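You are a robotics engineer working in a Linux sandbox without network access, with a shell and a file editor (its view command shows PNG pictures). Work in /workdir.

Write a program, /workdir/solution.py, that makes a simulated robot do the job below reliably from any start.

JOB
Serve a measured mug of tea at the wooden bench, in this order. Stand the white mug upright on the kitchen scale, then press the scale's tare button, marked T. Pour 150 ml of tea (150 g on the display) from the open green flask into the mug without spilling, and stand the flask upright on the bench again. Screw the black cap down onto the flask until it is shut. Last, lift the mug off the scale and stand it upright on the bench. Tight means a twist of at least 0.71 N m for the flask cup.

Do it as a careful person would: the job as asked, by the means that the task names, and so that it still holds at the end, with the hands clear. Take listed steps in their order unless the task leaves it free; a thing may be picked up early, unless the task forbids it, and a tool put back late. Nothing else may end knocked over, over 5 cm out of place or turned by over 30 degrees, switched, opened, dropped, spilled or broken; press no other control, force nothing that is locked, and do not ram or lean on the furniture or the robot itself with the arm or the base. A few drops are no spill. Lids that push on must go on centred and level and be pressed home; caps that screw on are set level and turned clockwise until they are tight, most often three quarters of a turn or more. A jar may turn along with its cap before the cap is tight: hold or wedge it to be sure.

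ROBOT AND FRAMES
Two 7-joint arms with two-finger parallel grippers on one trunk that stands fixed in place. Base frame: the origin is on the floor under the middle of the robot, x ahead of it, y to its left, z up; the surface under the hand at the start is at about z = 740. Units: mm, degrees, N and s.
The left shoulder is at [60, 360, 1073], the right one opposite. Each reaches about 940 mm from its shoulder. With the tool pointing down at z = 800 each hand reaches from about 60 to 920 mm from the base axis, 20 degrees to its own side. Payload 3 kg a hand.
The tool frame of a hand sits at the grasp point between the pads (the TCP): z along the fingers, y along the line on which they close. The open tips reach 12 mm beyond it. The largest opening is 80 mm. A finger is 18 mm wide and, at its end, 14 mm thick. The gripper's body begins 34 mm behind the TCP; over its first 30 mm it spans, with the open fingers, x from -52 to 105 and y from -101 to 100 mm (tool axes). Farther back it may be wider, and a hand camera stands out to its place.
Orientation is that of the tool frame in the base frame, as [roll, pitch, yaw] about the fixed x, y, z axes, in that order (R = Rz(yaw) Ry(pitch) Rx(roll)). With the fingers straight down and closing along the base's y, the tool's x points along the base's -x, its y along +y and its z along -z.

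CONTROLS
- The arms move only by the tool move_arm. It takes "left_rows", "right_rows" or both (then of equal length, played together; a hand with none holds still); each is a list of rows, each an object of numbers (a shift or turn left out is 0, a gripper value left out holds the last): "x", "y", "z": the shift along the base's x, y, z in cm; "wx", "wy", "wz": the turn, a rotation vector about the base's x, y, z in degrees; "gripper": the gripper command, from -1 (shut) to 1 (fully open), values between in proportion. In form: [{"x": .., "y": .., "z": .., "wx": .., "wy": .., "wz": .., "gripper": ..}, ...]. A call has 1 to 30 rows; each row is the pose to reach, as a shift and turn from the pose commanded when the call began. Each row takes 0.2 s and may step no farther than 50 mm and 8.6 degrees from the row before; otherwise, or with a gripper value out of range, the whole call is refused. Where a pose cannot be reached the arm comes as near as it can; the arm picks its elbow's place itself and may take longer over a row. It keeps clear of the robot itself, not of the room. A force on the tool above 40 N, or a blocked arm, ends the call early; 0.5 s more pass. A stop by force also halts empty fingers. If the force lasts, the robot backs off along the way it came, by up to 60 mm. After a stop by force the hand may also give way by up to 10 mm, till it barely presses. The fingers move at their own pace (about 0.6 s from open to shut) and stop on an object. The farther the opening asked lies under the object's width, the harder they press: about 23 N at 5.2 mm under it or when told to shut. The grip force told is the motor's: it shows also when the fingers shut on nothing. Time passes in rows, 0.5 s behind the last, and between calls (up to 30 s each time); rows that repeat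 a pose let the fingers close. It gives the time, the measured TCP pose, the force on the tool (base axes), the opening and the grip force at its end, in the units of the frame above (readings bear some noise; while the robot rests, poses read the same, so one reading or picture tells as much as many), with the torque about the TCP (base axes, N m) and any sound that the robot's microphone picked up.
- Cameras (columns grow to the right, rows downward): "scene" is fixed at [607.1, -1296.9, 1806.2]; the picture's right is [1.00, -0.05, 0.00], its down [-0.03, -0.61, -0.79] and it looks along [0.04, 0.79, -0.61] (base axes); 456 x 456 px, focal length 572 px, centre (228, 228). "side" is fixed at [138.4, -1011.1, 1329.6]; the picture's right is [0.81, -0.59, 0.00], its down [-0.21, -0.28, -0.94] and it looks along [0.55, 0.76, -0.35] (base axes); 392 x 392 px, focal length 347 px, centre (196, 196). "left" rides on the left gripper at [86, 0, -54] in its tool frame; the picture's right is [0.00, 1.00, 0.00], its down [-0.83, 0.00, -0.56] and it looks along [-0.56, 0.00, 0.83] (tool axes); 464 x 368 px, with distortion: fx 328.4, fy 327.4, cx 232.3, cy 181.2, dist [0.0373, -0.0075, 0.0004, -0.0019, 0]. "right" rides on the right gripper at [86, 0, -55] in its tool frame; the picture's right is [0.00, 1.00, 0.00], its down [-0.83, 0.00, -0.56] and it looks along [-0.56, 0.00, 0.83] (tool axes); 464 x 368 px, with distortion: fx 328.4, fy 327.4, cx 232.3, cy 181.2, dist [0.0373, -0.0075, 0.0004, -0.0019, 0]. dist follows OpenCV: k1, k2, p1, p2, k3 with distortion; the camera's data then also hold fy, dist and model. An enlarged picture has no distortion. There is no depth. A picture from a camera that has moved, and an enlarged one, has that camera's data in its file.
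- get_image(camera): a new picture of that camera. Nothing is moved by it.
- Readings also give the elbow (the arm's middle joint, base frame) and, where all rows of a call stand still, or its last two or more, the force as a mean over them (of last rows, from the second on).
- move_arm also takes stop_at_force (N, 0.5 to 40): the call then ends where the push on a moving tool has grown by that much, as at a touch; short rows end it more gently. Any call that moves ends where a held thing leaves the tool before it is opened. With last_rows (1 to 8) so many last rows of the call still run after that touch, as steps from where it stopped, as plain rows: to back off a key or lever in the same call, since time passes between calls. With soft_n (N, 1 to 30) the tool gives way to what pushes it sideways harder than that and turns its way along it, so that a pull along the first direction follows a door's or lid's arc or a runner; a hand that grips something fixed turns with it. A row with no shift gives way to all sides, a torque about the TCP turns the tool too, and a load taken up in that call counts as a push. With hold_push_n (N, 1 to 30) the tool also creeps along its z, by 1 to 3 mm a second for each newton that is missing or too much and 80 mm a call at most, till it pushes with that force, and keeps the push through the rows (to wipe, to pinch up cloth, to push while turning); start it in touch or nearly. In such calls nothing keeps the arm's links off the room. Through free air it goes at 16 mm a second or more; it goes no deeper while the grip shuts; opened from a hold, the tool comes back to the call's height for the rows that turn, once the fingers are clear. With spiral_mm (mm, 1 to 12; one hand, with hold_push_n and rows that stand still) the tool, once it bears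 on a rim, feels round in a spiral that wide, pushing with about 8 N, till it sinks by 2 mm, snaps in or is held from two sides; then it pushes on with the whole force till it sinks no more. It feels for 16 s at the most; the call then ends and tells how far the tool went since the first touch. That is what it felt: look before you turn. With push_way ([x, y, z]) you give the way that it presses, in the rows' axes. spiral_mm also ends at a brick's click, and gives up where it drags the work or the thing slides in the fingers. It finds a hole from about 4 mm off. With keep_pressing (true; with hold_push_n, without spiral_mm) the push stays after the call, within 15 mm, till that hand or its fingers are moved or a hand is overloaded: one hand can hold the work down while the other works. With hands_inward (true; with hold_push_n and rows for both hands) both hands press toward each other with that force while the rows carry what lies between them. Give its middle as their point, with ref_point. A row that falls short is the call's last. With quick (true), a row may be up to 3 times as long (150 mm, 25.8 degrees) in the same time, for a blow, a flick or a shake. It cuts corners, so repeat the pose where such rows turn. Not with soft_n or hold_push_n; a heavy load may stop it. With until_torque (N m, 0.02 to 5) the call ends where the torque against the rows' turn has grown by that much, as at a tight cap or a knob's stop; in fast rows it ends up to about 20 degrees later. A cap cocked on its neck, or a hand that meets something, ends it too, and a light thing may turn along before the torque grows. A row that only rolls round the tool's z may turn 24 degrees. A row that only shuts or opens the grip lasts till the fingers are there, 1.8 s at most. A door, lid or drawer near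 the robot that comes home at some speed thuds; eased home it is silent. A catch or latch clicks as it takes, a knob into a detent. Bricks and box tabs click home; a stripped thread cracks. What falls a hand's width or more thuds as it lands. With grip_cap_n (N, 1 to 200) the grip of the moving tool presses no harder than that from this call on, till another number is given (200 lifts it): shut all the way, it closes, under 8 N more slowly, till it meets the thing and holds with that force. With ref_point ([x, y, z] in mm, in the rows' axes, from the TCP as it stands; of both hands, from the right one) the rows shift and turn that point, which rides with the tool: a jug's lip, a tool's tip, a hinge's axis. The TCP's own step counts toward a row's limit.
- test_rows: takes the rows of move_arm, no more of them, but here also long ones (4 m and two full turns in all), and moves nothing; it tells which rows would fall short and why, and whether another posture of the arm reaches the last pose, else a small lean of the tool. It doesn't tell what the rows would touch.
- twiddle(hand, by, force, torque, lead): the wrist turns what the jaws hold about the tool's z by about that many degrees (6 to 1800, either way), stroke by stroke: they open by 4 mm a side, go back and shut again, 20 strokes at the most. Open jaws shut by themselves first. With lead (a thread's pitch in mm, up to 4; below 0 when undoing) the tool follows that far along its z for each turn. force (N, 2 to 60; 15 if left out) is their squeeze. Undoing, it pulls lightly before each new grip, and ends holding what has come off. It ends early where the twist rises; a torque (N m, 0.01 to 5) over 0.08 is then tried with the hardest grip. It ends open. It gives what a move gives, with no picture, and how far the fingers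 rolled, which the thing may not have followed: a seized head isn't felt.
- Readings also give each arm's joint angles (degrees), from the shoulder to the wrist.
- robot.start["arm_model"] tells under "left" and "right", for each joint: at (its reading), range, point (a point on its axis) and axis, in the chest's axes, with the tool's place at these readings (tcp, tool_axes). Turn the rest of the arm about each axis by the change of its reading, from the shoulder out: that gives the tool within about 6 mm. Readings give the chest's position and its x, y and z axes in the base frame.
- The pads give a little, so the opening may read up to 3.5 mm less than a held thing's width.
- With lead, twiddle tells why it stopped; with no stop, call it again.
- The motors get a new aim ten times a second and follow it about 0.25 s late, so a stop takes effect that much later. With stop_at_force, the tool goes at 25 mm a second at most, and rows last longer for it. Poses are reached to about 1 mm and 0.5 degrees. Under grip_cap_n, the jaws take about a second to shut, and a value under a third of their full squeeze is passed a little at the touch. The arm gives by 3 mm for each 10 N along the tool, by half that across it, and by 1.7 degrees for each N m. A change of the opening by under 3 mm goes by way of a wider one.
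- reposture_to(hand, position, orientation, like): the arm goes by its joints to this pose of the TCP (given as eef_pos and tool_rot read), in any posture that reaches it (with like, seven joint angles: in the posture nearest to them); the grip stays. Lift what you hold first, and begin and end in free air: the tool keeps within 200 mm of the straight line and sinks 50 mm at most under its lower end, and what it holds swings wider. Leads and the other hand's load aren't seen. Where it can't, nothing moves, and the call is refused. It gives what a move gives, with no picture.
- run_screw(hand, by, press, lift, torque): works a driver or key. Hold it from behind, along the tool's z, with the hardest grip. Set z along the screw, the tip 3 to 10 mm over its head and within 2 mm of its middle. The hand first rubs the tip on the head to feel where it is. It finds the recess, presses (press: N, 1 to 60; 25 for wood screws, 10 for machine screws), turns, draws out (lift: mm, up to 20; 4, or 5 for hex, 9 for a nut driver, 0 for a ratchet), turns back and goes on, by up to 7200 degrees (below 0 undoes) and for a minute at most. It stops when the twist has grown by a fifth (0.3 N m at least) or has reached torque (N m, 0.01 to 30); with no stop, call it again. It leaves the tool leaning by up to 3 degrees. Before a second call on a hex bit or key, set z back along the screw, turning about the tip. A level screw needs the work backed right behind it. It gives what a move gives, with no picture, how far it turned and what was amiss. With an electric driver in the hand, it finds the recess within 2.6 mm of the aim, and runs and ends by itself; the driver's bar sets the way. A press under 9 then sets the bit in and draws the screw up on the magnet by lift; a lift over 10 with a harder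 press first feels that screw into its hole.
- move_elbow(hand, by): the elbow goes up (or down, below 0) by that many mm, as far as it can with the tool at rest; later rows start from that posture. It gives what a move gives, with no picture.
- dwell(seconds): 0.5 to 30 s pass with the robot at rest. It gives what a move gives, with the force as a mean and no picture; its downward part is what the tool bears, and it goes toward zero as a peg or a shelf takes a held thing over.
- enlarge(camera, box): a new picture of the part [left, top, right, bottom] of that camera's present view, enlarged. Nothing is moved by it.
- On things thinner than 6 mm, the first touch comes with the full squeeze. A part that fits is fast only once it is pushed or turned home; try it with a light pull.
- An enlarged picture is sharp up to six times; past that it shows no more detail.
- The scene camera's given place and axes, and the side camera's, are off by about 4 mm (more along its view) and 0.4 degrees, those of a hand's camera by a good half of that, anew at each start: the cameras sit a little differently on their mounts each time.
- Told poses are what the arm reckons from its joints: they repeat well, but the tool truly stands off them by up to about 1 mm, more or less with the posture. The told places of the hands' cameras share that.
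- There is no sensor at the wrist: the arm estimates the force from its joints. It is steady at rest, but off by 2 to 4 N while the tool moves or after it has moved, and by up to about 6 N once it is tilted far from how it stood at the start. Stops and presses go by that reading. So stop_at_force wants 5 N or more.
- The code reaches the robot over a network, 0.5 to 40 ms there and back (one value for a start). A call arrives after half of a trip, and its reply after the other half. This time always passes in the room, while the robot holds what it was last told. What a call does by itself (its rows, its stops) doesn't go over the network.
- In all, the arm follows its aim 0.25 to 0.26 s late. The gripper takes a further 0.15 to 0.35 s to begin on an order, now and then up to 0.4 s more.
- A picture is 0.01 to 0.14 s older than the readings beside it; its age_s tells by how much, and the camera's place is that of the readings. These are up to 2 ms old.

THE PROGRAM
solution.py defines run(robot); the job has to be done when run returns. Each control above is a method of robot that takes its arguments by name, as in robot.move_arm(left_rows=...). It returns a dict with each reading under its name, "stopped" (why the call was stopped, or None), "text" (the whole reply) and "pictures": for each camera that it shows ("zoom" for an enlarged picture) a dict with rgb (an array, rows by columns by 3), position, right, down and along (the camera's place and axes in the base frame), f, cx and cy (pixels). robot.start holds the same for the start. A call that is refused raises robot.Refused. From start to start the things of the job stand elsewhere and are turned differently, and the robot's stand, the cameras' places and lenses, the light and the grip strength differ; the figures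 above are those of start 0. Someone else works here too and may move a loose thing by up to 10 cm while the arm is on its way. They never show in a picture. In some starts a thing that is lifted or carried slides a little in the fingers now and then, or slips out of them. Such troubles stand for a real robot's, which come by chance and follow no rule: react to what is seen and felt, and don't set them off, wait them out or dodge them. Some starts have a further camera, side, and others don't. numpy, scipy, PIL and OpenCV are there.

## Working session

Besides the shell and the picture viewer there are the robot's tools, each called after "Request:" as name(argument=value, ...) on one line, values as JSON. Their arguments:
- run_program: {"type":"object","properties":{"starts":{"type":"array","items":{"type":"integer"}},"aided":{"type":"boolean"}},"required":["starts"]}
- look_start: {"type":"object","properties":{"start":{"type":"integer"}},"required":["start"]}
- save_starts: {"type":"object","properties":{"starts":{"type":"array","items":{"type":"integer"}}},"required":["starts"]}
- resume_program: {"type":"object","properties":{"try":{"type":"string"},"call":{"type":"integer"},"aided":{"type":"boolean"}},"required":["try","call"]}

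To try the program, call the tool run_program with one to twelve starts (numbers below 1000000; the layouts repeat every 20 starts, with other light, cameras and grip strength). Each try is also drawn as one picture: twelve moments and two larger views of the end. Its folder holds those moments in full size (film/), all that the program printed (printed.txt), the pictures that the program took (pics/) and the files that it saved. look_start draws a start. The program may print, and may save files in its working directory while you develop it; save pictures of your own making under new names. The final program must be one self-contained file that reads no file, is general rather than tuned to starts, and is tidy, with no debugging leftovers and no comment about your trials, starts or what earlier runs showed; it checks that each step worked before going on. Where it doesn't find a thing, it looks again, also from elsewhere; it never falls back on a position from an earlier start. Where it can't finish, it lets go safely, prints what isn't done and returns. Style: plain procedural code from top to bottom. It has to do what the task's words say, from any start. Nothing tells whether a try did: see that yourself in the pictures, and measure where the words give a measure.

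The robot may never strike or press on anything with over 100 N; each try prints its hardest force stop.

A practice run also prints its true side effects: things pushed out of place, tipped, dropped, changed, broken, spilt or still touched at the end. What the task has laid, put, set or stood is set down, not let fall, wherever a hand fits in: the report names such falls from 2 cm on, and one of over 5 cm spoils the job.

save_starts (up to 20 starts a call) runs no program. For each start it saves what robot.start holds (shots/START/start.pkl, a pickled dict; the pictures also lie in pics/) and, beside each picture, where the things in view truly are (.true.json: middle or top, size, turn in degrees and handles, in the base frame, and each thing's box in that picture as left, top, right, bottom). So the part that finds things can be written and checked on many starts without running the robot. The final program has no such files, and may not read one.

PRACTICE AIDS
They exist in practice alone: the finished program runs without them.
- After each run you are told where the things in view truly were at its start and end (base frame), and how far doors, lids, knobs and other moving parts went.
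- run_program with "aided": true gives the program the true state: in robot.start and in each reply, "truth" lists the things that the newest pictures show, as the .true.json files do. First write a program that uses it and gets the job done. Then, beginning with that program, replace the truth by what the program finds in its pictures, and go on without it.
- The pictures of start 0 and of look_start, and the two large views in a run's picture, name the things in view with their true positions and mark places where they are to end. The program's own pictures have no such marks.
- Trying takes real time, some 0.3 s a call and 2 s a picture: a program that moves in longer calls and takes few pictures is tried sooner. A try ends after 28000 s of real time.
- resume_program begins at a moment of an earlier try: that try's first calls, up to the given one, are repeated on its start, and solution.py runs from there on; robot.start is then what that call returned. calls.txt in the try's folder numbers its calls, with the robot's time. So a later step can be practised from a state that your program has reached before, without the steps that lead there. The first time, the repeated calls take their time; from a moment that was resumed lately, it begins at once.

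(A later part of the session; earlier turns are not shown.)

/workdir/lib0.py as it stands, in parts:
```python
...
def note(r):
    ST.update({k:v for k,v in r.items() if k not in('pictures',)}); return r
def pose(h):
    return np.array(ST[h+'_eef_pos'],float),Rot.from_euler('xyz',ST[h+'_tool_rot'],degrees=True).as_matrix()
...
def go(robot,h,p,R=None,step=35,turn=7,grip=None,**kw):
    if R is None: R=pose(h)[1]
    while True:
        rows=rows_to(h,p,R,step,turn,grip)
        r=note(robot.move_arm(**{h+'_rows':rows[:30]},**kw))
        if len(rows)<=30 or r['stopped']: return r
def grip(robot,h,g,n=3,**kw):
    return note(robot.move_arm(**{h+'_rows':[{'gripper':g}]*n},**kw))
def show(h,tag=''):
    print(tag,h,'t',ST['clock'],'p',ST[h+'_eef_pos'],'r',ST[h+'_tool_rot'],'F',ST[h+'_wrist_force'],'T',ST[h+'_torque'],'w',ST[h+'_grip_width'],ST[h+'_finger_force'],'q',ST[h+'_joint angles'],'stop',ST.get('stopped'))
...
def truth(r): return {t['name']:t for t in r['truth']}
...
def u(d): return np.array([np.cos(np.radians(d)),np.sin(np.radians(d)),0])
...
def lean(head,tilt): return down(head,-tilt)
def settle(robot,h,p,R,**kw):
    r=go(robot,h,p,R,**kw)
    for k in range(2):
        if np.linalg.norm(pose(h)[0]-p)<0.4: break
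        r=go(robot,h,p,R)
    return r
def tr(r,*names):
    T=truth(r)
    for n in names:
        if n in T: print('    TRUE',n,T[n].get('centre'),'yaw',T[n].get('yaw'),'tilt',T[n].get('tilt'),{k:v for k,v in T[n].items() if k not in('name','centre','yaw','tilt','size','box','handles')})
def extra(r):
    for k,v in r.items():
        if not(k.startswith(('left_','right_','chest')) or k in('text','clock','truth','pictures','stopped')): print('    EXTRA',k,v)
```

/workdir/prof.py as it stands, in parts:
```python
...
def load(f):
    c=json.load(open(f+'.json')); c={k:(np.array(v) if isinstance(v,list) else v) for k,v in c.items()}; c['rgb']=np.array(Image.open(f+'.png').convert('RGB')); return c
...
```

View /workdir/pics/m.png

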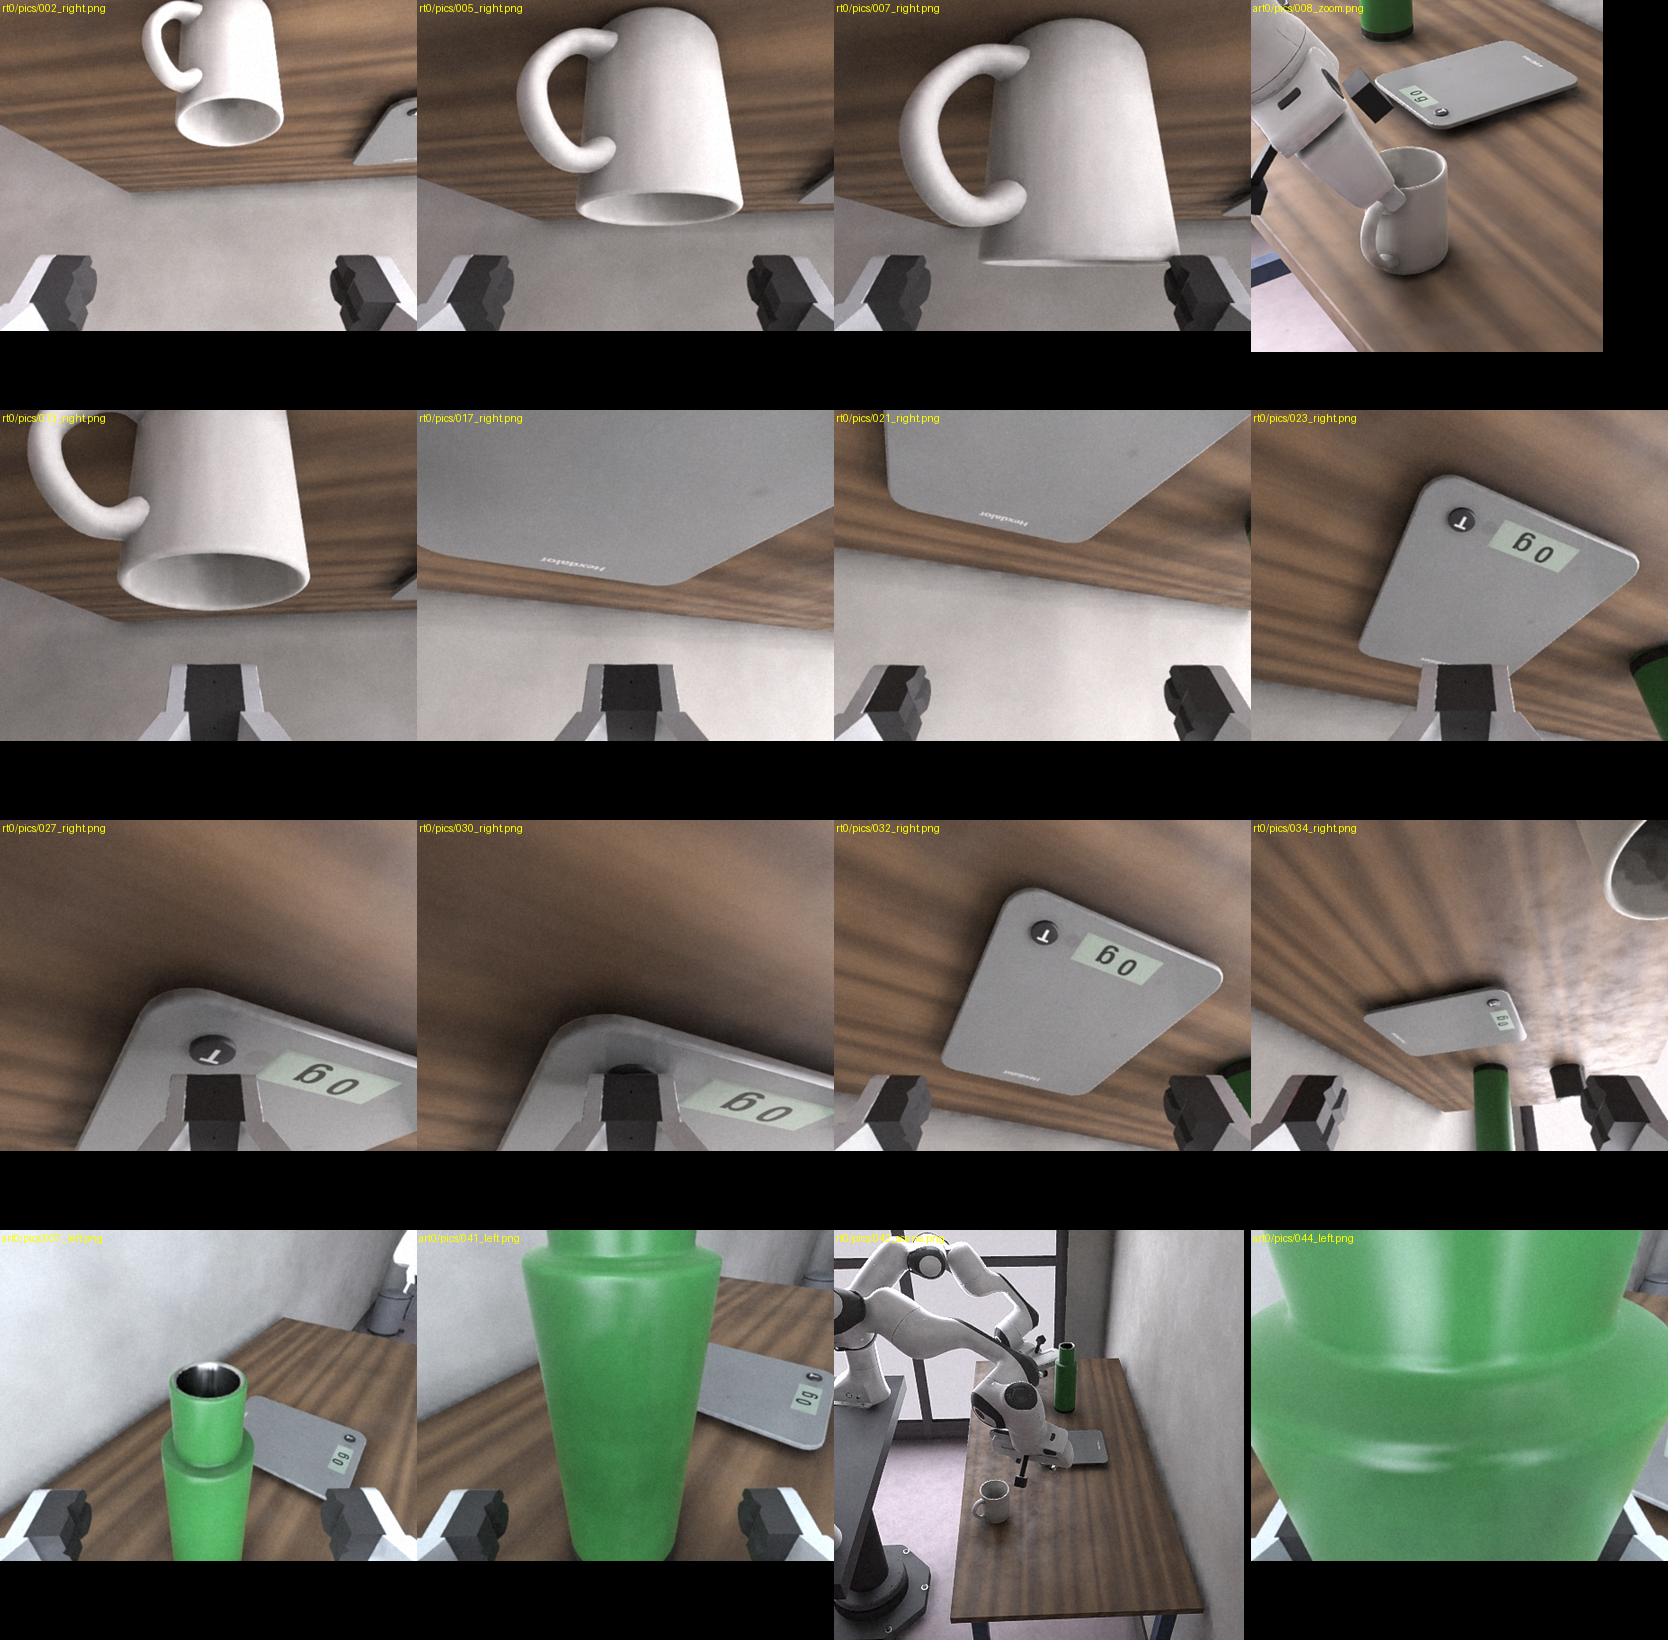

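```bash
cd /workdir
python3 - <<'E'
import numpy as np, cv2
from PIL import Image
ims=[]
for f in ['runs/003_start0/pics/017_right.png','runs/003_start0/pics/021_right.png','shots/3/pics/000_left.png','shots/13/pics/000_left.png','shots/10/pics/000_right.png']:
    a=np.array(Image.open(f))[260:]
    ims.append(cv2.resize(a,None,fx=2.5,fy=2.5,interpolation=cv2.INTER_CUBIC))
Image.fromarray(np.vstack(ims)).save('pics/m.png')
E
```

```text
(no output)
```

View /workdir/pics/m.png

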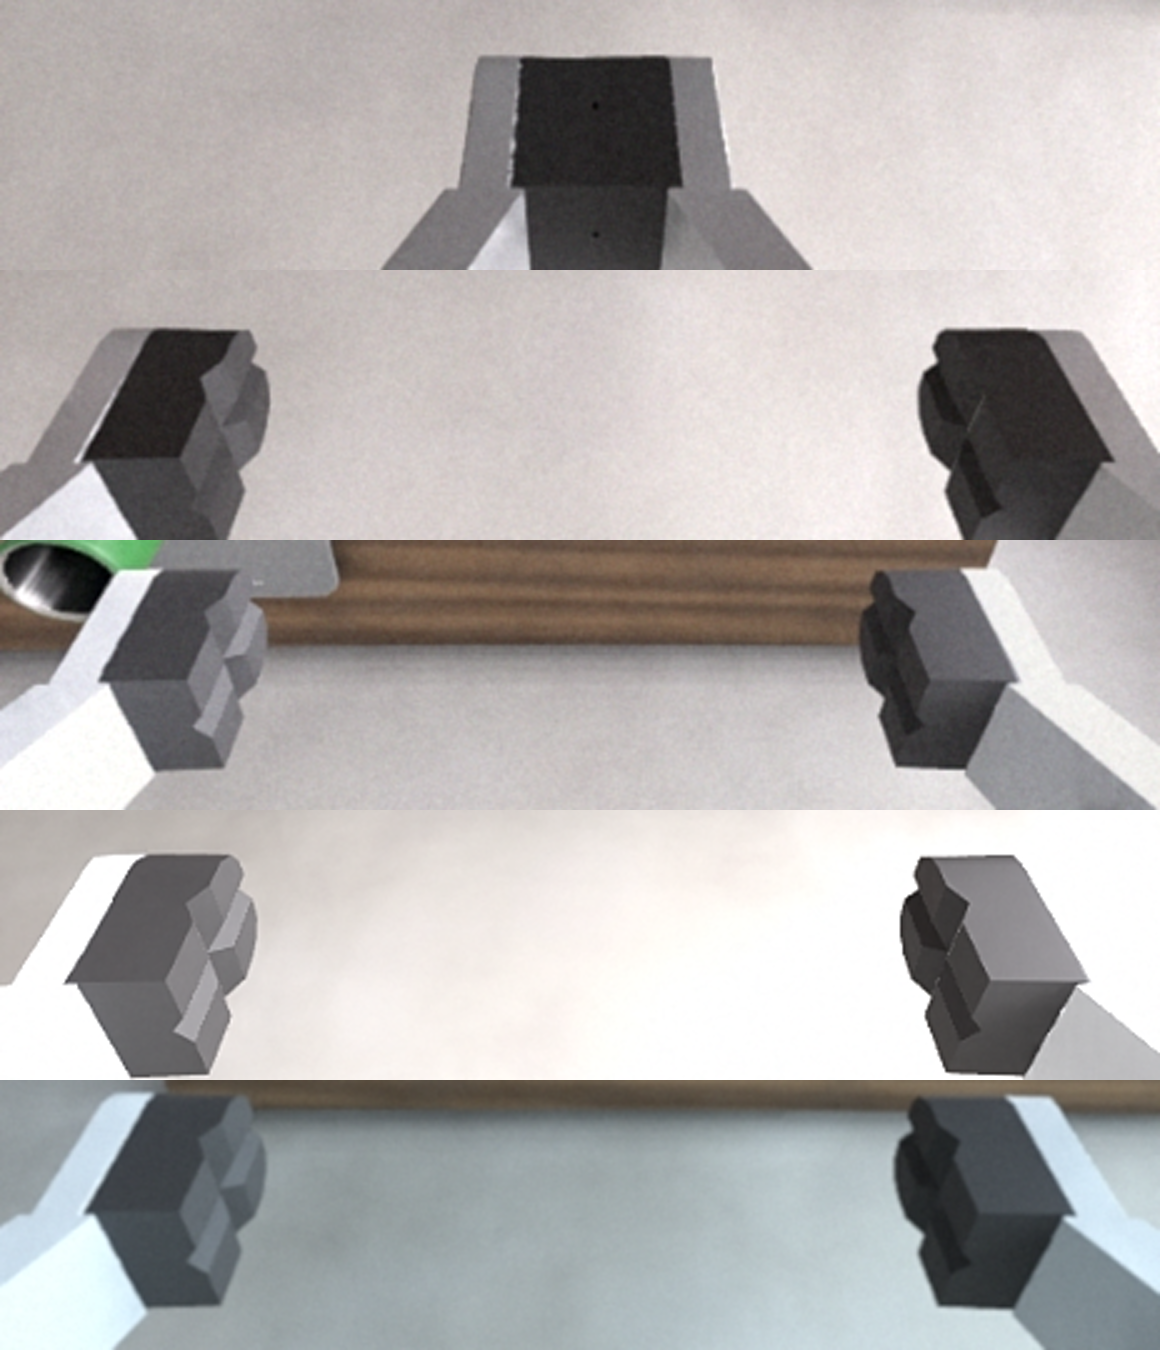

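```bash
cd /workdir; cat > vis0.py <<'E'
import numpy as np, cv2
from scipy.spatial.transform import Rotation as Rot
def project(pic, P):
    d = np.asarray(P, float) - pic['position']
    z = np.maximum(d @ pic['along'], 1.0)
    x, y = d @ pic['right'] / z, d @ pic['down'] / z
    if 'dist' in pic:
        k1, k2, p1, p2 = pic['dist'][:4]
        r = np.minimum(x * x + y * y, 2.0)
        g = 1 + k1 * r + k2 * r * r
        x, y = x * g + 2 * p1 * x * y + p2 * (r + 2 * x * x), y * g + p1 * (r + 2 * y * y) + 2 * p2 * x * y
    return np.stack([pic['cx'] + pic['f'] * x, pic['cy'] + pic.get('fy', pic['f']) * y], -1) - 0.5
def sample(im, uv):
    q = np.clip(uv, -9, 999).astype(np.float32).reshape(len(uv), -1, 2)
    out = cv2.remap(im, q[..., 0], q[..., 1], cv2.INTER_LINEAR, borderMode=cv2.BORDER_CONSTANT, borderValue=(np.nan,)*4)
    return out.reshape(uv.shape[:-1] + im.shape[2:])
def tone(pic):
    return cv2.GaussianBlur(pic['rgb'].astype(np.float32), (0, 0), 0.7)
def outline(pic, foot, profile, n=160):
    a = np.radians(np.arange(0, 360, 4))
    P = np.vstack([np.c_[r * np.cos(a), r * np.sin(a), np.full(len(a), h)] for r, h in profile]) + foot
    uv = project(pic, P)
    k = cv2.convexHull(uv.astype(np.float32), returnPoints=False).ravel()
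    k = np.r_[k, k[0]]
    s = np.r_[0, np.cumsum(np.linalg.norm(np.diff(uv[k], axis=0), axis=1))]
    at = lambda t: np.stack([np.interp(t, s, P[k, i], period=s[-1]) for i in range(3)], -1)
    t = np.linspace(0, s[-1], n, endpoint=False)
    d = project(pic, at(t + 0.5)) - project(pic, at(t - 0.5))
    return at(t), np.c_[d[:, 1], -d[:, 0]] / np.linalg.norm(d, axis=1)[:, None]
def snap(pic, P, N, ways, reach, bright=False, grow=False):
    im = tone(pic); t = np.arange(-reach, reach + 0.1, 0.5)
    uv = project(pic, P)
    line = uv[:, None] + N[:, None] * t[:, None]
    step = sample(im, line + N[:, None]) - sample(im, line - N[:, None])
    g = np.maximum(step.mean(-1), 0) if bright else np.linalg.norm(step, axis=-1)
    seen = np.isfinite(g).all(1); g = np.nan_to_num(g)
    k = np.clip(g.argmax(1), 1, len(t) - 2); i = np.arange(len(P))
    a, b, c = g[i, k - 1], g[i, k], g[i, k + 1]
    off = t[k] + 0.25 * np.clip((a - c) / np.minimum(a - 2 * b + c, -1e-3), -2, 2)
    J = np.stack([((project(pic, P + w) - uv) * N).sum(1) for w in ways]+([np.ones(len(P))] if grow else []), 1)
    w0 = seen * np.clip((b - 6) / 15, 0, 1); w = w0
    for scale in (reach, reach / 2, 1.5, 1.0, 0.7, 0.7):
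        x = np.linalg.solve(J.T @ (J * w[:, None]) + 1e-3 * np.eye(J.shape[1]), J.T @ (w * off))
        res = off - J @ x
        w = w0 / (1 + (res / scale) ** 2) ** 2
    return x, (w0 * (np.abs(res) < 1.2)).sum() / max(seen.sum(), 1), res, w0
def sweep(pic, P, N, shifts, bright=False):
    im = tone(pic)
    uv = project(pic, P[None] + shifts[:, None])
    step = sample(im, uv + 1.5*N) - sample(im, uv - 1.5*N)
    g = np.maximum(step.mean(-1), 0) if bright else np.linalg.norm(step, axis=-1)
    return shifts[np.sqrt(np.nan_to_num(g)).sum(1).argmax()]
def grid(*axes): return np.stack(np.meshgrid(*axes, indexing='ij'), -1).reshape(-1, len(axes)).astype(float)
E
cat > c1.py <<'E'
from vis0 import *; import pickle, sys
from PIL import Image
np.set_printoptions(precision=2,suppress=True,linewidth=200)
def toolpic(pic,S,h):
    p=np.array(S[h+'_eef_pos']); R=Rot.from_euler('xyz',S[h+'_tool_rot'],degrees=True).as_matrix()
    c=dict(pic); c['position']=R.T@(pic['position']-p)
    for k in('right','down','along'): c[k]=R.T@pic[k]
    return c
SEG=np.array([[[9,48,-4],[9,48,9]],[[7,47,-6],[-6,47,-6]]],float)
def fingers(c,SEG):
    P=[];N=[]
    for s in(1,-1):
        for a,b in SEG*[1,s,1]:
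            P.append(np.linspace(a,b,20)); d=project(c,b)-project(c,a); n=np.array([d[1],-d[0]])/np.linalg.norm(d)
            N.append(np.tile(n*np.sign(n[0])*s,(20,1)))
    P=np.vstack(P);N=np.vstack(N); r=np.arange(-7,7.1,1)
    sh=sweep(c,P,N,grid(r,r,r),True)
    for reach in(4,2.5):
        x,q,res,w=snap(c,P+sh,N,np.eye(3),reach,True); sh=sh+x
    return sh,q,res,P+sh
if __name__=='__main__':
    out=[];RES=[];ims=[]
    for s in range(20):
        S=pickle.load(open(f'shots/{s}/start.pkl','rb'))
        for h in('left','right'):
            c=toolpic(S['pictures'][h],S,h); sh,q,res,P=fingers(c,SEG); out.append(np.r_[sh,q]); RES.append(res)
            if s<4:
                im=cv2.resize(c['rgb'],None,fx=2,fy=2)
                for p in project(c,P): cv2.circle(im,(int(p[0]*2+1),int(p[1]*2+1)),1,(255,0,0),-1)
                ims.append(im[520:])
    out=np.array(out); print(out.reshape(-1,8)); print(out.mean(0),out.std(0)); print(np.median(RES,0).reshape(4,20)[:,::3]); print(np.std(RES,0).reshape(4,20)[:,::3])
    Image.fromarray(np.vstack(ims[:4])).save('pics/m.png')
E
python3 c1.py
cat > c2.py <<'E'
from vis0 import *; from prof import load
np.set_printoptions(precision=2,suppress=True,linewidth=200)
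for f in ['runs/002_start0/pics/004_right','runs/003_start0/pics/002_right','runs/003_start0/pics/005_right','shots/0/pics/000_right']:
    c=load(f); foot=np.array([518,-269,740.]); prof=[(38,2),(39,94)]
    P,N=outline(c,foot,prof); r=np.arange(-12,12.1,1); foot+=sweep(c,P,N,grid(r,r,[0]))
    for reach in(5,3):
        P,N=outline(c,foot,prof); x,q,res,w=snap(c,P,N,np.eye(3)[:2],reach,grow=True); foot[:2]+=x[:2]
    print(f,foot,x,q,np.linalg.norm(foot+[0,0,50]-c['position'])/c['f'])
    print(np.c_[P[::8,2]-740,res[::8]].T)
E
python3 c2.py
```

```text
[[ 0.24 -0.2  -3.67  0.97  2.09  1.18 -5.46  0.97]
 [-0.43 -0.43  1.86  0.96  1.76  0.95  1.46  0.97]
 [-1.51 -2.51  1.29  0.97  4.42 -0.39 -5.66  0.97]
 [-1.07 -2.43  3.33  0.96  3.82  3.   -1.54  0.99]
 [ 1.99 -0.22  3.46  0.97  3.47 -0.81 -5.07  0.97]
 [ 3.31  0.93 -3.44  0.99  1.89  0.34 -2.95  0.99]
 [ 2.72  1.74 -3.83  0.99  0.72 -0.11 -3.6   0.96]
 [ 3.65 -0.42 -2.18  0.97  1.91  0.12  0.41  0.99]
 [ 3.5   2.16 -1.96  0.96  3.4  -2.23 -2.94  0.97]
 [ 0.78  0.4  -1.63  0.97  2.76  0.99 -0.9   0.97]
 [ 0.85  2.4   0.11  0.97  4.76 -0.98 -0.47  0.96]
 [ 4.77 -0.99 -1.81  0.96  2.34  0.01 -1.36  0.97]
 [ 2.03  1.56 -0.94  0.97  3.3  -0.19 -1.94  0.97]
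 [ 3.72 -0.66 -3.22  0.96  1.96  2.34 -1.4   0.97]
 [ 1.25 -0.15  0.87  0.97  2.45  1.24 -0.51  0.99]
 [ 3.09 -1.4  -3.11  0.97  1.54  0.29  0.83  0.97]
 [ 0.27 -1.68  2.66  0.96  5.4   1.17 -5.47  0.96]
 [ 1.65  1.02 -2.73  0.96  2.75  1.65 -3.27  0.99]
 [-3.33 -0.    1.58  0.96  4.32  0.15 -4.38  0.96]
 [ 3.28 -0.88  1.09  0.97  0.73 -3.26 -0.25  0.97]]
[ 2.16  0.09 -1.42  0.97] [1.8  1.4  2.42 0.01]
[[ 0.43  0.33  0.13  0.07 -0.02 -0.09 -0.84]
 [-0.04 -0.06 -0.02 -0.02 -0.04 -0.04 -0.06]
 [ 0.04 -0.01 -0.02 -0.09 -0.04  0.01 -0.9 ]
 [-0.01  0.04  0.06  0.03  0.06  0.06 -0.02]]
[[0.38 0.33 0.29 0.25 0.25 0.22 0.39]
 [0.3  0.21 0.22 0.22 0.21 0.2  0.58]
 [0.3  0.27 0.25 0.22 0.22 0.19 0.58]
 [0.26 0.21 0.21 0.23 0.2  0.23 0.82]]
runs/002_start0/pics/004_right [ 533.99 -255.3   740.  ] [ 0.02 -0.03  1.01] 0.89375 1.6822393602914647
[[94.   94.   94.   94.   94.   94.   94.   94.   94.   94.   94.   94.   94.   94.   94.   94.   94.   94.   94.   94.  ]
 [-3.27  0.03  0.14  0.01 -0.24 -0.16 -0.36 -0.08 -3.19  0.05  0.35  0.13  0.04 -0.11 -0.21 -0.3  -0.14  0.    0.07  0.05]]
runs/003_start0/pics/002_right [ 536.76 -256.92  740.  ] [ 1.5  -0.07  2.31] 0.8359638507549579 0.7728586347583609
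[[94.   94.   94.   94.   94.   94.   87.11 65.9  44.7  23.49  2.28  2.    2.    2.    2.    2.   12.97 33.65 54.33 75.01]
 [ 0.55 -0.03 -0.09 -0.07  0.    0.29 -4.7  -4.71  0.21  0.07 -0.67  2.22 -2.86 -2.8  -3.07 -0.98 -0.55 -0.17  0.26  0.5 ]]
runs/003_start0/pics/005_right [ 537.   -256.88  740.  ] [ 2.81 -0.03  3.07] 0.6598246574401856 0.5194720128899128
[[94.   94.   94.   94.   94.   94.   80.19 60.55 40.91 21.26  2.    2.    2.    2.    2.    2.   20.   38.71 57.41 76.11]
 [ 0.75 -1.07 -1.03 -0.97 -0.88 -6.17  2.15  2.05  1.96  1.12 -1.18 -0.14  0.1  -0.23 -0.73 -0.98  0.05  0.45  1.05  1.11]]
shots/0/pics/000_right [ 533.42 -256.58  740.  ] [-0.11 -0.03  0.92] 0.9652173913043478 1.5147506659547445
[[94.   94.   94.   94.   94.   94.   94.   94.   94.   94.   94.   94.   94.   44.27  2.    2.    2.    2.    2.    8.75]
 [ 0.38  0.14  0.18  0.05  0.03 -0.01 -0.1   0.03 -0.01 -0.   -0.01  0.41 -3.49 -3.52 -3.52 -3.51 -3.48 -3.96 -0.39 -0.34]]
```

```bash
cd /workdir; cat > c2.py <<'E'
from vis0 import *; from prof import load
from c1 import *
SEG=np.array([[[9,48,-4],[9,48,7.5]],[[7,47,-6],[-6,47,-6]]],float)+[2.16,0,-1.42]
S=pickle.load(open('shots/0/start.pkl','rb'))
c=toolpic(S['pictures']['right'],S,'right'); sh,q,res,P=fingers(c,SEG); print(sh,q)
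Rc=np.c_[c['right'],c['down'],c['along']]; shc=Rc.T@sh
ims=[]
for f in ['runs/002_start0/pics/004_right','runs/003_start0/pics/002_right','runs/003_start0/pics/005_right','shots/0/pics/000_right']:
    c=load(f); c['position']=c['position']+np.c_[c['right'],c['down'],c['along']]@-shc
    foot=np.array([533.9,-258.7,740.]); prof=[(38,2),(40,94)]
    for reach in(8,5,3):
        P,N=outline(c,foot,prof); x,q,res,w=snap(c,P,N,np.eye(3)[:2],reach); foot[:2]+=x[:2]
    s=np.linalg.norm(foot+[0,0,50]-c['position'])/c['f']
    print(f,foot,x,q,s)
    print(np.c_[P[::7,2]-740,res[::7]*s].T)
    im=cv2.resize(c['rgb'],None,fx=2,fy=2)
    for p in project(c,P): cv2.circle(im,(int(p[0]*2+1),int(p[1]*2+1)),1,(255,0,0),-1)
    ims.append(im[:520,150:780])
Image.fromarray(np.hstack(ims[1:3])).save('pics/m.png')
E
python3 c2.py
```

```text
[-0.07  1.18 -4.04] 1.0
runs/002_start0/pics/004_right [ 532.1  -256.39  740.  ] [ 0.03 -0.  ] 0.925 1.6718867497964902
[[94.   94.   94.   94.   94.   94.   94.   94.   94.   94.   94.   94.   94.   94.   94.   94.   94.   94.   94.   94.   94.   94.   94.  ]
 [-5.05  0.36  0.36  0.51  0.21  0.18  0.05  0.13  0.3  -4.76  0.94  0.84  0.45  0.53  0.49  0.07  0.01 -0.09  0.06  0.13  0.31  0.48  0.5 ]]
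runs/003_start0/pics/002_right [ 535.62 -257.78  740.  ] [-0.12 -0.01] 0.6912540666984789 0.7589420463932882
[[94.   94.   94.   94.   94.   94.   94.   86.08 67.46 48.84 30.22 11.6   2.    2.    2.    2.    2.    2.    7.51 25.66 43.82 61.98 80.14]
 [-0.32 -0.11  0.3   0.39  0.48  0.53  0.24 -2.22  1.06 -0.45  1.11  1.2   2.02 -2.39 -2.02 -2.02 -2.    0.14  0.29  0.18  0.19  0.11 -0.06]]
runs/003_start0/pics/005_right [ 534.34 -258.2   740.  ] [-0.  0.] 0.6308414459228515 0.5023451885066361
[[94.   94.   94.   94.   94.   94.   94.   79.   61.79 44.58 27.36 10.15  2.    2.    2.    2.    2.    2.   15.32 31.67 48.03 64.39 80.75]
 [-0.18 -0.37 -0.77  1.29  1.28  1.38  0.4  -1.5   0.46  0.76  0.5   0.56 -1.51 -0.11  0.01 -0.14 -0.32  0.03  0.27  0.31  0.12  0.18  0.16]]
shots/0/pics/000_right [ 532.46 -257.16  740.  ] [-0.01  0.01] 0.9912280701754386 1.5020631776987716
[[94.   94.   94.   94.   94.   94.   94.   94.   94.   94.   94.   94.   94.   94.   94.   61.97  2.    2.    2.    2.    2.    2.   65.74]
 [-0.11 -0.45 -0.26  0.05 -0.    0.4  -0.03  0.09  0.19  0.02 -0.41 -0.38 -0.04 -0.03 -3.77 -3.77 -3.77 -3.77 -3.78 -3.77 -0.04  0.36  0.26]]
```

View /workdir/pics/m.png

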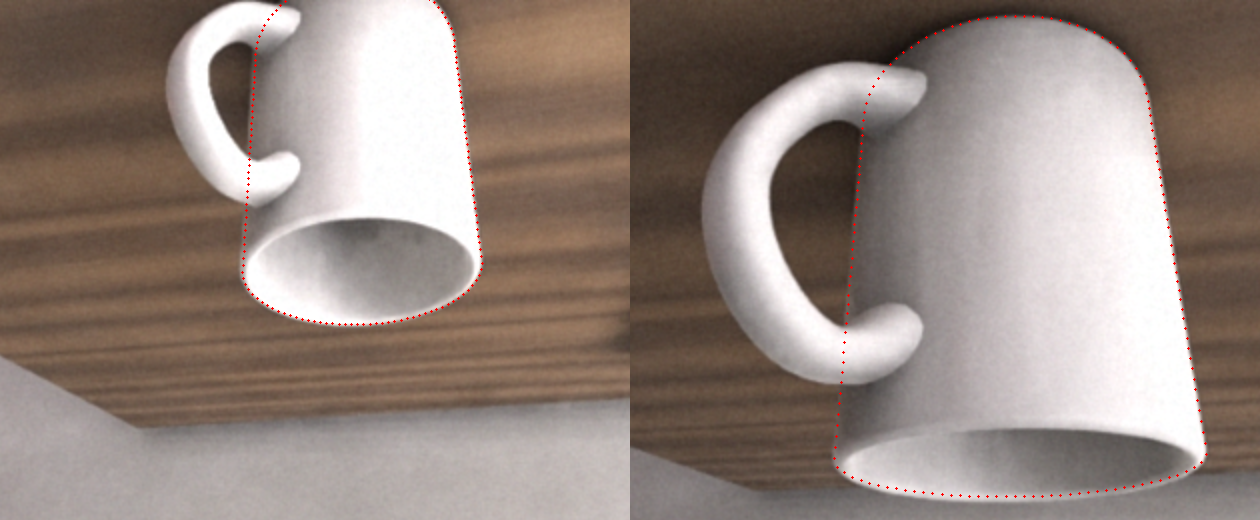

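```bash
cd /workdir
cat lib0.py > solution.py; cat >> solution.py <<'E'
def axis(r):
    t=truth(r)['mug']; return np.r_[np.array(t['centre'][:2]),0]-19*u(t['yaw']),t['yaw']
def trial(robot,tag,g,R,op):
    h='right'
    r=go(robot,h,g-60*R[:,2]+60*Z,R,grip=op)
    r=settle(robot,h,g-50*R[:,2],R); show(h,tag+' pre')
    r=go(robot,h,g,R,step=5,stop_at_force=8); show(h,'in'); tr(r,'mug')
    if r['stopped']:
        return go(robot,h,g-60*R[:,2]+60*Z,R)
    r=grip(robot,h,-1); show(h,'shut'); tr(r,'mug')
    r=go(robot,h,g+40*Z,R,step=15); show(h,'lift'); extra(r); tr(r,'mug')
    r=note(robot.dwell(seconds=3)); show(h,'dw'); tr(r,'mug'); robot.get_image(camera=h); robot.enlarge(camera='side',box=[40,140,220,320])
    r=note(robot.move_arm(right_rows=[{'z':z} for z in (5,0,5,0,5,0)])); tr(r,'mug')
    r=go(robot,h,g-5*Z,R,step=4,stop_at_force=6); show(h,'down'); tr(r,'mug')
    r=grip(robot,h,op); tr(r,'mug')
    r=go(robot,h,pose(h)[0]-60*R[:,2],R,step=15); tr(r,'mug')
    return go(robot,h,g-60*R[:,2]+60*Z,R)
def run(robot):
    r=note(robot.start)
    a,y=axis(r); r=trial(robot,'body',a+(835-18)*Z,lean(y+180,0),1)
    a,y=axis(r); r=trial(robot,'handle45',a+62*u(y)+(740+72)*Z,lean(y+180,40),0)
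    a,y=axis(r); r=trial(robot,'handle75',a+73*u(y)+(740+55)*Z,lean(y+180,55),0)
    a,y=axis(r); r=trial(robot,'rim0',a+37*u(y+90)+(835-15)*Z,lean(y+180,0),-0.1)
    a,y=axis(r); r=trial(robot,'rim25',a+37*u(y+90)+5*u(y+180)+(835-10)*Z,lean(y+180,28),-0.1)
E
```

```text
(no output)
```

Request:
run_program(starts=[3], aided=true)

```text
start 3: the program ran to its end; ended at 110 s after 73 calls; force stops 0; side effects: none; picture: runs/004_start3/film.png
truly, at the start (base frame, mm): mug middle [793.0, -385.0, 787.0], turned -132.0 degrees; kitchen scale pan top [904.0, -100.0, 758.0], turned -90.0 degrees; kitchen scale tare button middle [800.0, -155.0, 759.0], slid to -0.0 (shut 0.0, open 2.0); vacuum flask middle [689.0, -26.0, 866.0], turned -163.0 degrees; side bench top [790.0, -50.0, 740.0], turned 90.0 degrees; flask cup middle [670.0, 250.0, 773.0], turned 90.0 degrees
truly, at the end (base frame, mm): mug middle [775.0, -389.0, 787.0], turned -158.0 degrees; kitchen scale pan top [904.0, -100.0, 758.0], turned -90.0 degrees; kitchen scale tare button middle [800.0, -155.0, 759.0], slid to -0.0 (shut 0.0, open 2.0); vacuum flask middle [689.0, -26.0, 866.0], turned -163.0 degrees; side bench top [790.0, -50.0, 740.0], turned 90.0 degrees; kitchen scale middle [886.0, -100.0, 749.0], turned -90.0 degrees; flask cup middle [670.0, 250.0, 773.0], turned 90.0 degrees
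truly, parts that move: kitchen scale tare button slides from 0 (shut) to 2 (open) mm: -0 at the start, -0 to -0 on the way, -0 at the end
0.2, -0.8] T [0.03, -0.18, 0.09] w 4.5 23.1 q [-3.8, 53.7, -0.6, 73.1, 0.5, 53.1, -40.4] stop stopped in row 12 (right hand): the force on the tool changed by as much as was asked; the commanded pose now lies on the row's line, as far along as the tool got
    TRUE mug [770.0, -394.0, 788.0] yaw -147.0 tilt 1 {'foot_top_z': [740.0, 837.0]}
    TRUE mug [771.0, -396.0, 787.0] yaw -147.0 tilt 0 {'foot_top_z': [740.0, 835.0]}
    TRUE mug [771.0, -396.0, 787.0] yaw -147.0 tilt 0 {'foot_top_z': [740.0, 835.0]}
rim25 pre right t 92.3 p [792.3, -426.3, 868.5] r [-180.0, 27.9, -146.9] F [-1.4, 1.0, -1.1] T [-0.08, -0.06, 0.11] w 35.5 0.1 q [-19.1, 40.7, 14.8, 98.3, 23.7, 22.6, -63.1] stop None
in right t 94.8 p [810.9, -414.3, 825.0] r [-179.9, 28.0, -146.9] F [-1.6, 0.6, -0.5] T [0.11, 0.06, -0.18] w 35.5 0.1 q [-17.0, 48.3, 14.3, 92.3, 22.7, 20.7, -62.4] stop None
    TRUE mug [771.0, -396.0, 787.0] yaw -147.0 tilt 0 {'foot_top_z': [740.0, 835.0]}
shut right t 96.3 p [811.1, -414.3, 825.5] r [179.7, 28.2, -147.2] F [-0.6, 0.4, 1.1] T [0.32, -0.11, -0.19] w 6.5 23.0 q [-17.3, 48.3, 14.6, 92.2, 22.9, 20.8, -62.5] stop None
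    TRUE mug [776.0, -389.0, 788.0] yaw -159.0 tilt 1 {'foot_top_z': [740.0, 836.0]}
lift right t 97.6 p [810.9, -414.1, 864.4] r [-179.8, 28.0, -146.8] F [-2.2, 2.9, -3.4] T [-0.22, -0.17, -0.31] w 6.5 22.7 q [-16.8, 43.6, 13.7, 93.9, 22.1, 23.4, -60.5] stop None
    EXTRA right joints allow a turn about the tool's z of [200.0, -190.0]
    TRUE mug [776.0, -389.0, 826.0] yaw -159.0 tilt 1 {'foot_top_z': [777.0, 875.0]}
dw right t 101.1 p [811.0, -414.1, 864.4] r [-179.8, 28.0, -146.8] F [-1.7, 2.7, -3.5] T [-0.31, -0.18, -0.15] w 6.5 23.3 q [-16.8, 43.6, 13.7, 93.9, 22.1, 23.4, -60.5] stop None
    TRUE mug [776.0, -389.0, 826.0] yaw -159.0 tilt 1 {'foot_top_z': [777.0, 875.0]}
    TRUE mug [778.0, -388.0, 830.0] yaw -159.0 tilt 2 {'foot_top_z': [781.0, 879.0]}
down right t 106.0 p [810.5, -414.4, 825.5] r [179.3, 27.8, -147.2] F [-0.7, 2.7, -1.5] T [-0.17, -0.06, -0.28] w 6.5 22.7 q [-16.6, 48.1, 13.6, 92.0, 23.9, 21.8, -63.0] stop stopped in row 13 (right hand): the force on the tool changed by as much as was asked; the commanded pose now lies on the row's line, as far along as the tool got
    TRUE mug [775.0, -389.0, 788.0] yaw -158.0 tilt 1 {'foot_top_z': [740.0, 836.0]}
    TRUE mug [775.0, -389.0, 787.0] yaw -158.0 tilt 0 {'foot_top_z': [740.0, 835.0]}
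    TRUE mug [775.0, -389.0, 787.0] yaw -158.0 tilt 0 {'foot_top_z': [740.0, 835.0]}
```

```bash
cd /workdir; D=$(ls -d runs/* | tail -1); grep -v "joints allow" $D/printed.txt | sed 's/ r \[[^]]*\]//; s/stopped in row.*/STOP/; s/{.foot_top_z.://' | cut -c1-190
```

```text
body pre right t 4.5 p [805.6, -370.8, 867.2] F [-0.6, 0.7, 0.0] T [0.07, -0.15, -0.03] w 80.0 0.0 q [-3.1, 48.8, 3.3, 75.1, -3.4, 56.0, -47.2] stop None
in right t 7.2 p [806.2, -370.8, 816.6] F [-0.5, 0.7, 0.2] T [0.05, -0.05, 0.13] w 80.0 0.1 q [-3.3, 53.9, 3.4, 73.8, -3.3, 52.4, -47.4] stop None
    TRUE mug [793.0, -385.0, 787.0] yaw -132.0 tilt 0  [740.0, 835.0]}
shut right t 8.7 p [806.5, -371.0, 816.9] F [-0.1, 0.7, -0.1] T [0.11, -0.16, 0.13] w 77.2 23.0 q [-3.3, 54.0, 3.4, 73.6, -3.3, 52.6, -47.5] stop None
    TRUE mug [793.0, -385.0, 788.0] yaw -132.0 tilt 0  [740.0, 835.0]}
lift right t 9.8 p [805.4, -371.2, 857.2] F [0.1, 0.1, -3.8] T [0.11, 0.05, -0.14] w 77.2 23.1 q [-3.3, 50.0, 3.5, 74.3, -3.2, 56.1, -47.0] stop None
    TRUE mug [791.0, -385.0, 828.0] yaw -132.0 tilt 0  [780.0, 876.0]}
dw right t 13.3 p [805.6, -370.9, 857.2] F [-0.1, 0.1, -3.7] T [0.34, 0.0, 0.03] w 77.2 23.6 q [-3.3, 50.1, 3.5, 74.3, -3.2, 56.1, -46.9] stop None
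    TRUE mug [792.0, -385.0, 828.0] yaw -132.0 tilt 0  [780.0, 876.0]}
    TRUE mug [793.0, -385.0, 832.0] yaw -132.0 tilt 1  [784.0, 880.0]}
down right t 18.2 p [804.6, -371.4, 817.1] F [-1.4, 0.7, -2.1] T [-0.2, -0.21, 0.1] w 77.2 23.2 q [-3.4, 53.8, 3.5, 73.8, -3.9, 53.0, -47.0] stop STOP
    TRUE mug [791.0, -386.0, 788.0] yaw -132.0 tilt 0  [740.0, 836.0]}
    TRUE mug [791.0, -386.0, 787.0] yaw -132.0 tilt 0  [740.0, 835.0]}
    TRUE mug [791.0, -386.0, 787.0] yaw -132.0 tilt 0  [740.0, 835.0]}
handle45 pre right t 27.0 p [741.6, -441.4, 851.1] F [-1.4, 2.4, -0.3] T [-0.2, -0.07, -0.36] w 40.0 0.1 q [-39.2, 41.3, 32.2, 107.1, 40.3, 23.3, -100.3] stop None
in right t 29.8 p [761.9, -418.5, 811.2] F [-3.1, 2.5, -0.3] T [-0.16, -0.13, -0.3] w 40.0 0.2 q [-35.5, 48.6, 31.7, 101.7, 39.1, 20.4, -100.6] stop None
    TRUE mug [791.0, -386.0, 787.0] yaw -132.0 tilt 0  [740.0, 835.0]}
shut right t 31.4 p [761.8, -418.4, 811.4] F [-2.3, 2.3, -0.8] T [-0.28, -0.08, -0.1] w 14.0 23.1 q [-35.4, 48.5, 31.6, 101.9, 39.1, 19.9, -100.6] stop None
    TRUE mug [791.0, -386.0, 788.0] yaw -132.0 tilt 0  [740.0, 835.0]}
lift right t 32.5 p [762.2, -418.2, 852.1] F [-3.7, 2.1, -2.8] T [-0.09, 0.0, -0.5] w 14.0 23.6 q [-36.0, 43.3, 31.8, 103.8, 38.8, 22.8, -97.7] stop None
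    TRUE mug [791.0, -385.0, 828.0] yaw -132.0 tilt 0  [781.0, 876.0]}
dw right t 36.0 p [762.3, -418.1, 852.3] F [-3.9, 2.6, -3.4] T [-0.18, -0.03, -0.49] w 14.0 22.5 q [-36.0, 43.3, 31.9, 103.7, 38.9, 22.8, -97.7] stop None
    TRUE mug [791.0, -385.0, 829.0] yaw -132.0 tilt 0  [781.0, 876.0]}
    TRUE mug [784.0, -393.0, 816.0] yaw -133.0 tilt 17  [753.0, 879.0]}
down right t 39.6 p [762.3, -418.5, 836.3] F [-2.9, 2.7, -3.2] T [-0.23, -0.13, -0.25] w 14.0 22.9 q [-35.2, 45.1, 31.1, 103.0, 41.0, 21.8, -100.2] stop STOP
    TRUE mug [784.0, -394.0, 800.0] yaw -132.0 tilt 17  [737.0, 863.0]}
    TRUE mug [775.0, -393.0, 793.0] yaw -144.0 tilt 7  [738.0, 849.0]}
    TRUE mug [770.0, -396.0, 787.0] yaw -144.0 tilt 0  [740.0, 835.0]}
handle75 pre right t 47.7 p [693.2, -451.9, 823.8] F [-2.2, 0.0, -1.8] T [0.05, 0.07, 0.01] w 40.0 0.1 q [-59.7, 50.3, 52.1, 114.4, 82.0, 11.4, -145.0] stop None
in right t 50.4 p [726.1, -428.0, 795.0] F [-2.5, -0.8, 0.0] T [-0.01, 0.18, 0.2] w 40.0 0.0 q [-53.2, 57.3, 50.6, 106.5, 82.6, 8.2, -147.2] stop None
    TRUE mug [770.0, -396.0, 787.0] yaw -144.0 tilt 0  [740.0, 835.0]}
shut right t 51.9 p [726.1, -428.1, 794.9] F [-3.0, -1.3, 1.1] T [-0.23, 0.08, 0.18] w 14.0 22.5 q [-53.2, 57.3, 50.6, 106.5, 82.6, 8.1, -147.2] stop None
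    TRUE mug [769.0, -396.0, 787.0] yaw -145.0 tilt 0  [740.0, 835.0]}
lift right t 53.2 p [726.2, -427.5, 835.2] F [-1.8, 1.9, -3.4] T [-0.14, 0.25, -0.21] w 14.0 22.7 q [-53.6, 50.7, 50.9, 109.8, 80.2, 9.8, -139.7] stop None
    TRUE mug [769.0, -395.0, 828.0] yaw -144.0 tilt 0  [780.0, 875.0]}
dw right t 56.7 p [726.2, -428.0, 835.2] F [-1.8, 2.0, -4.2] T [-0.05, 0.2, -0.22] w 14.0 22.4 q [-53.7, 50.7, 50.9, 109.8, 80.1, 9.8, -139.7] stop None
    TRUE mug [770.0, -396.0, 828.0] yaw -145.0 tilt 0  [780.0, 875.0]}
    TRUE mug [769.0, -395.0, 826.0] yaw -144.0 tilt 1  [778.0, 875.0]}
down right t 61.7 p [726.5, -428.0, 794.8] F [-0.9, 1.6, -0.2] T [-0.13, 0.21, -0.1] w 14.0 22.9 q [-53.4, 57.4, 50.5, 106.4, 83.0, 9.0, -147.8] stop STOP
    TRUE mug [770.0, -396.0, 788.0] yaw -144.0 tilt 0  [740.0, 835.0]}
    TRUE mug [770.0, -396.0, 787.0] yaw -144.0 tilt 0  [740.0, 835.0]}
    TRUE mug [770.0, -396.0, 787.0] yaw -144.0 tilt 0  [740.0, 835.0]}
rim0 pre right t 71.1 p [806.9, -415.0, 869.6] F [-0.6, 0.6, -0.1] T [-0.19, -0.26, 0.02] w 36.0 0.1 q [-3.3, 49.5, -1.3, 73.3, 1.1, 57.4, -40.6] stop None
in right t 73.6 p [806.9, -414.7, 820.0] F [-0.4, 0.6, 0.9] T [-0.11, -0.14, -0.13] w 36.0 0.0 q [-3.5, 53.9, -1.0, 73.2, 1.2, 52.6, -40.7] stop None
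    TRUE mug [770.0, -396.0, 787.0] yaw -144.0 tilt 0  [740.0, 835.0]}
shut right t 75.1 p [806.6, -414.6, 820.5] F [-1.8, 0.7, 1.5] T [0.17, 0.13, 0.07] w 4.8 22.9 q [-3.7, 54.0, -0.8, 72.9, 1.4, 53.1, -41.0] stop None
    TRUE mug [770.0, -395.0, 788.0] yaw -145.0 tilt 0  [740.0, 835.0]}
lift right t 76.4 p [807.8, -415.0, 859.2] F [-0.9, 1.9, -3.4] T [-0.27, -0.18, 0.05] w 4.8 22.8 q [-3.2, 50.4, -1.3, 73.3, 0.6, 56.1, -40.3] stop None
    TRUE mug [772.0, -395.0, 826.0] yaw -147.0 tilt 2  [776.0, 875.0]}
dw right t 79.9 p [808.0, -415.0, 859.3] F [-0.7, 2.5, -3.5] T [-0.21, -0.23, 0.03] w 4.5 22.8 q [-3.2, 50.4, -1.3, 73.3, 0.6, 56.1, -40.3] stop None
    TRUE mug [772.0, -395.0, 826.0] yaw -147.0 tilt 2  [776.0, 875.0]}
    TRUE mug [774.0, -395.0, 829.0] yaw -147.0 tilt 2  [780.0, 878.0]}
down right t 84.5 p [806.5, -414.8, 822.0] F [-0.4, 0.2, -0.8] T [0.03, -0.18, 0.09] w 4.5 23.1 q [-3.8, 53.7, -0.6, 73.1, 0.5, 53.1, -40.4] stop STOP
    TRUE mug [770.0, -394.0, 788.0] yaw -147.0 tilt 1  [740.0, 837.0]}
    TRUE mug [771.0, -396.0, 787.0] yaw -147.0 tilt 0  [740.0, 835.0]}
    TRUE mug [771.0, -396.0, 787.0] yaw -147.0 tilt 0  [740.0, 835.0]}
rim25 pre right t 92.3 p [792.3, -426.3, 868.5] F [-1.4, 1.0, -1.1] T [-0.08, -0.06, 0.11] w 35.5 0.1 q [-19.1, 40.7, 14.8, 98.3, 23.7, 22.6, -63.1] stop None
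in right t 94.8 p [810.9, -414.3, 825.0] F [-1.6, 0.6, -0.5] T [0.11, 0.06, -0.18] w 35.5 0.1 q [-17.0, 48.3, 14.3, 92.3, 22.7, 20.7, -62.4] stop None
    TRUE mug [771.0, -396.0, 787.0] yaw -147.0 tilt 0  [740.0, 835.0]}
shut right t 96.3 p [811.1, -414.3, 825.5] F [-0.6, 0.4, 1.1] T [0.32, -0.11, -0.19] w 6.5 23.0 q [-17.3, 48.3, 14.6, 92.2, 22.9, 20.8, -62.5] stop None
    TRUE mug [776.0, -389.0, 788.0] yaw -159.0 tilt 1  [740.0, 836.0]}
lift right t 97.6 p [810.9, -414.1, 864.4] F [-2.2, 2.9, -3.4] T [-0.22, -0.17, -0.31] w 6.5 22.7 q [-16.8, 43.6, 13.7, 93.9, 22.1, 23.4, -60.5] stop None
    TRUE mug [776.0, -389.0, 826.0] yaw -159.0 tilt 1  [777.0, 875.0]}
dw right t 101.1 p [811.0, -414.1, 864.4] F [-1.7, 2.7, -3.5] T [-0.31, -0.18, -0.15] w 6.5 23.3 q [-16.8, 43.6, 13.7, 93.9, 22.1, 23.4, -60.5] stop None
    TRUE mug [776.0, -389.0, 826.0] yaw -159.0 tilt 1  [777.0, 875.0]}
    TRUE mug [778.0, -388.0, 830.0] yaw -159.0 tilt 2  [781.0, 879.0]}
down right t 106.0 p [810.5, -414.4, 825.5] F [-0.7, 2.7, -1.5] T [-0.17, -0.06, -0.28] w 6.5 22.7 q [-16.6, 48.1, 13.6, 92.0, 23.9, 21.8, -63.0] stop STOP
    TRUE mug [775.0, -389.0, 788.0] yaw -158.0 tilt 1  [740.0, 836.0]}
    TRUE mug [775.0, -389.0, 787.0] yaw -158.0 tilt 0  [740.0, 835.0]}
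    TRUE mug [775.0, -389.0, 787.0] yaw -158.0 tilt 0  [740.0, 835.0]}
```

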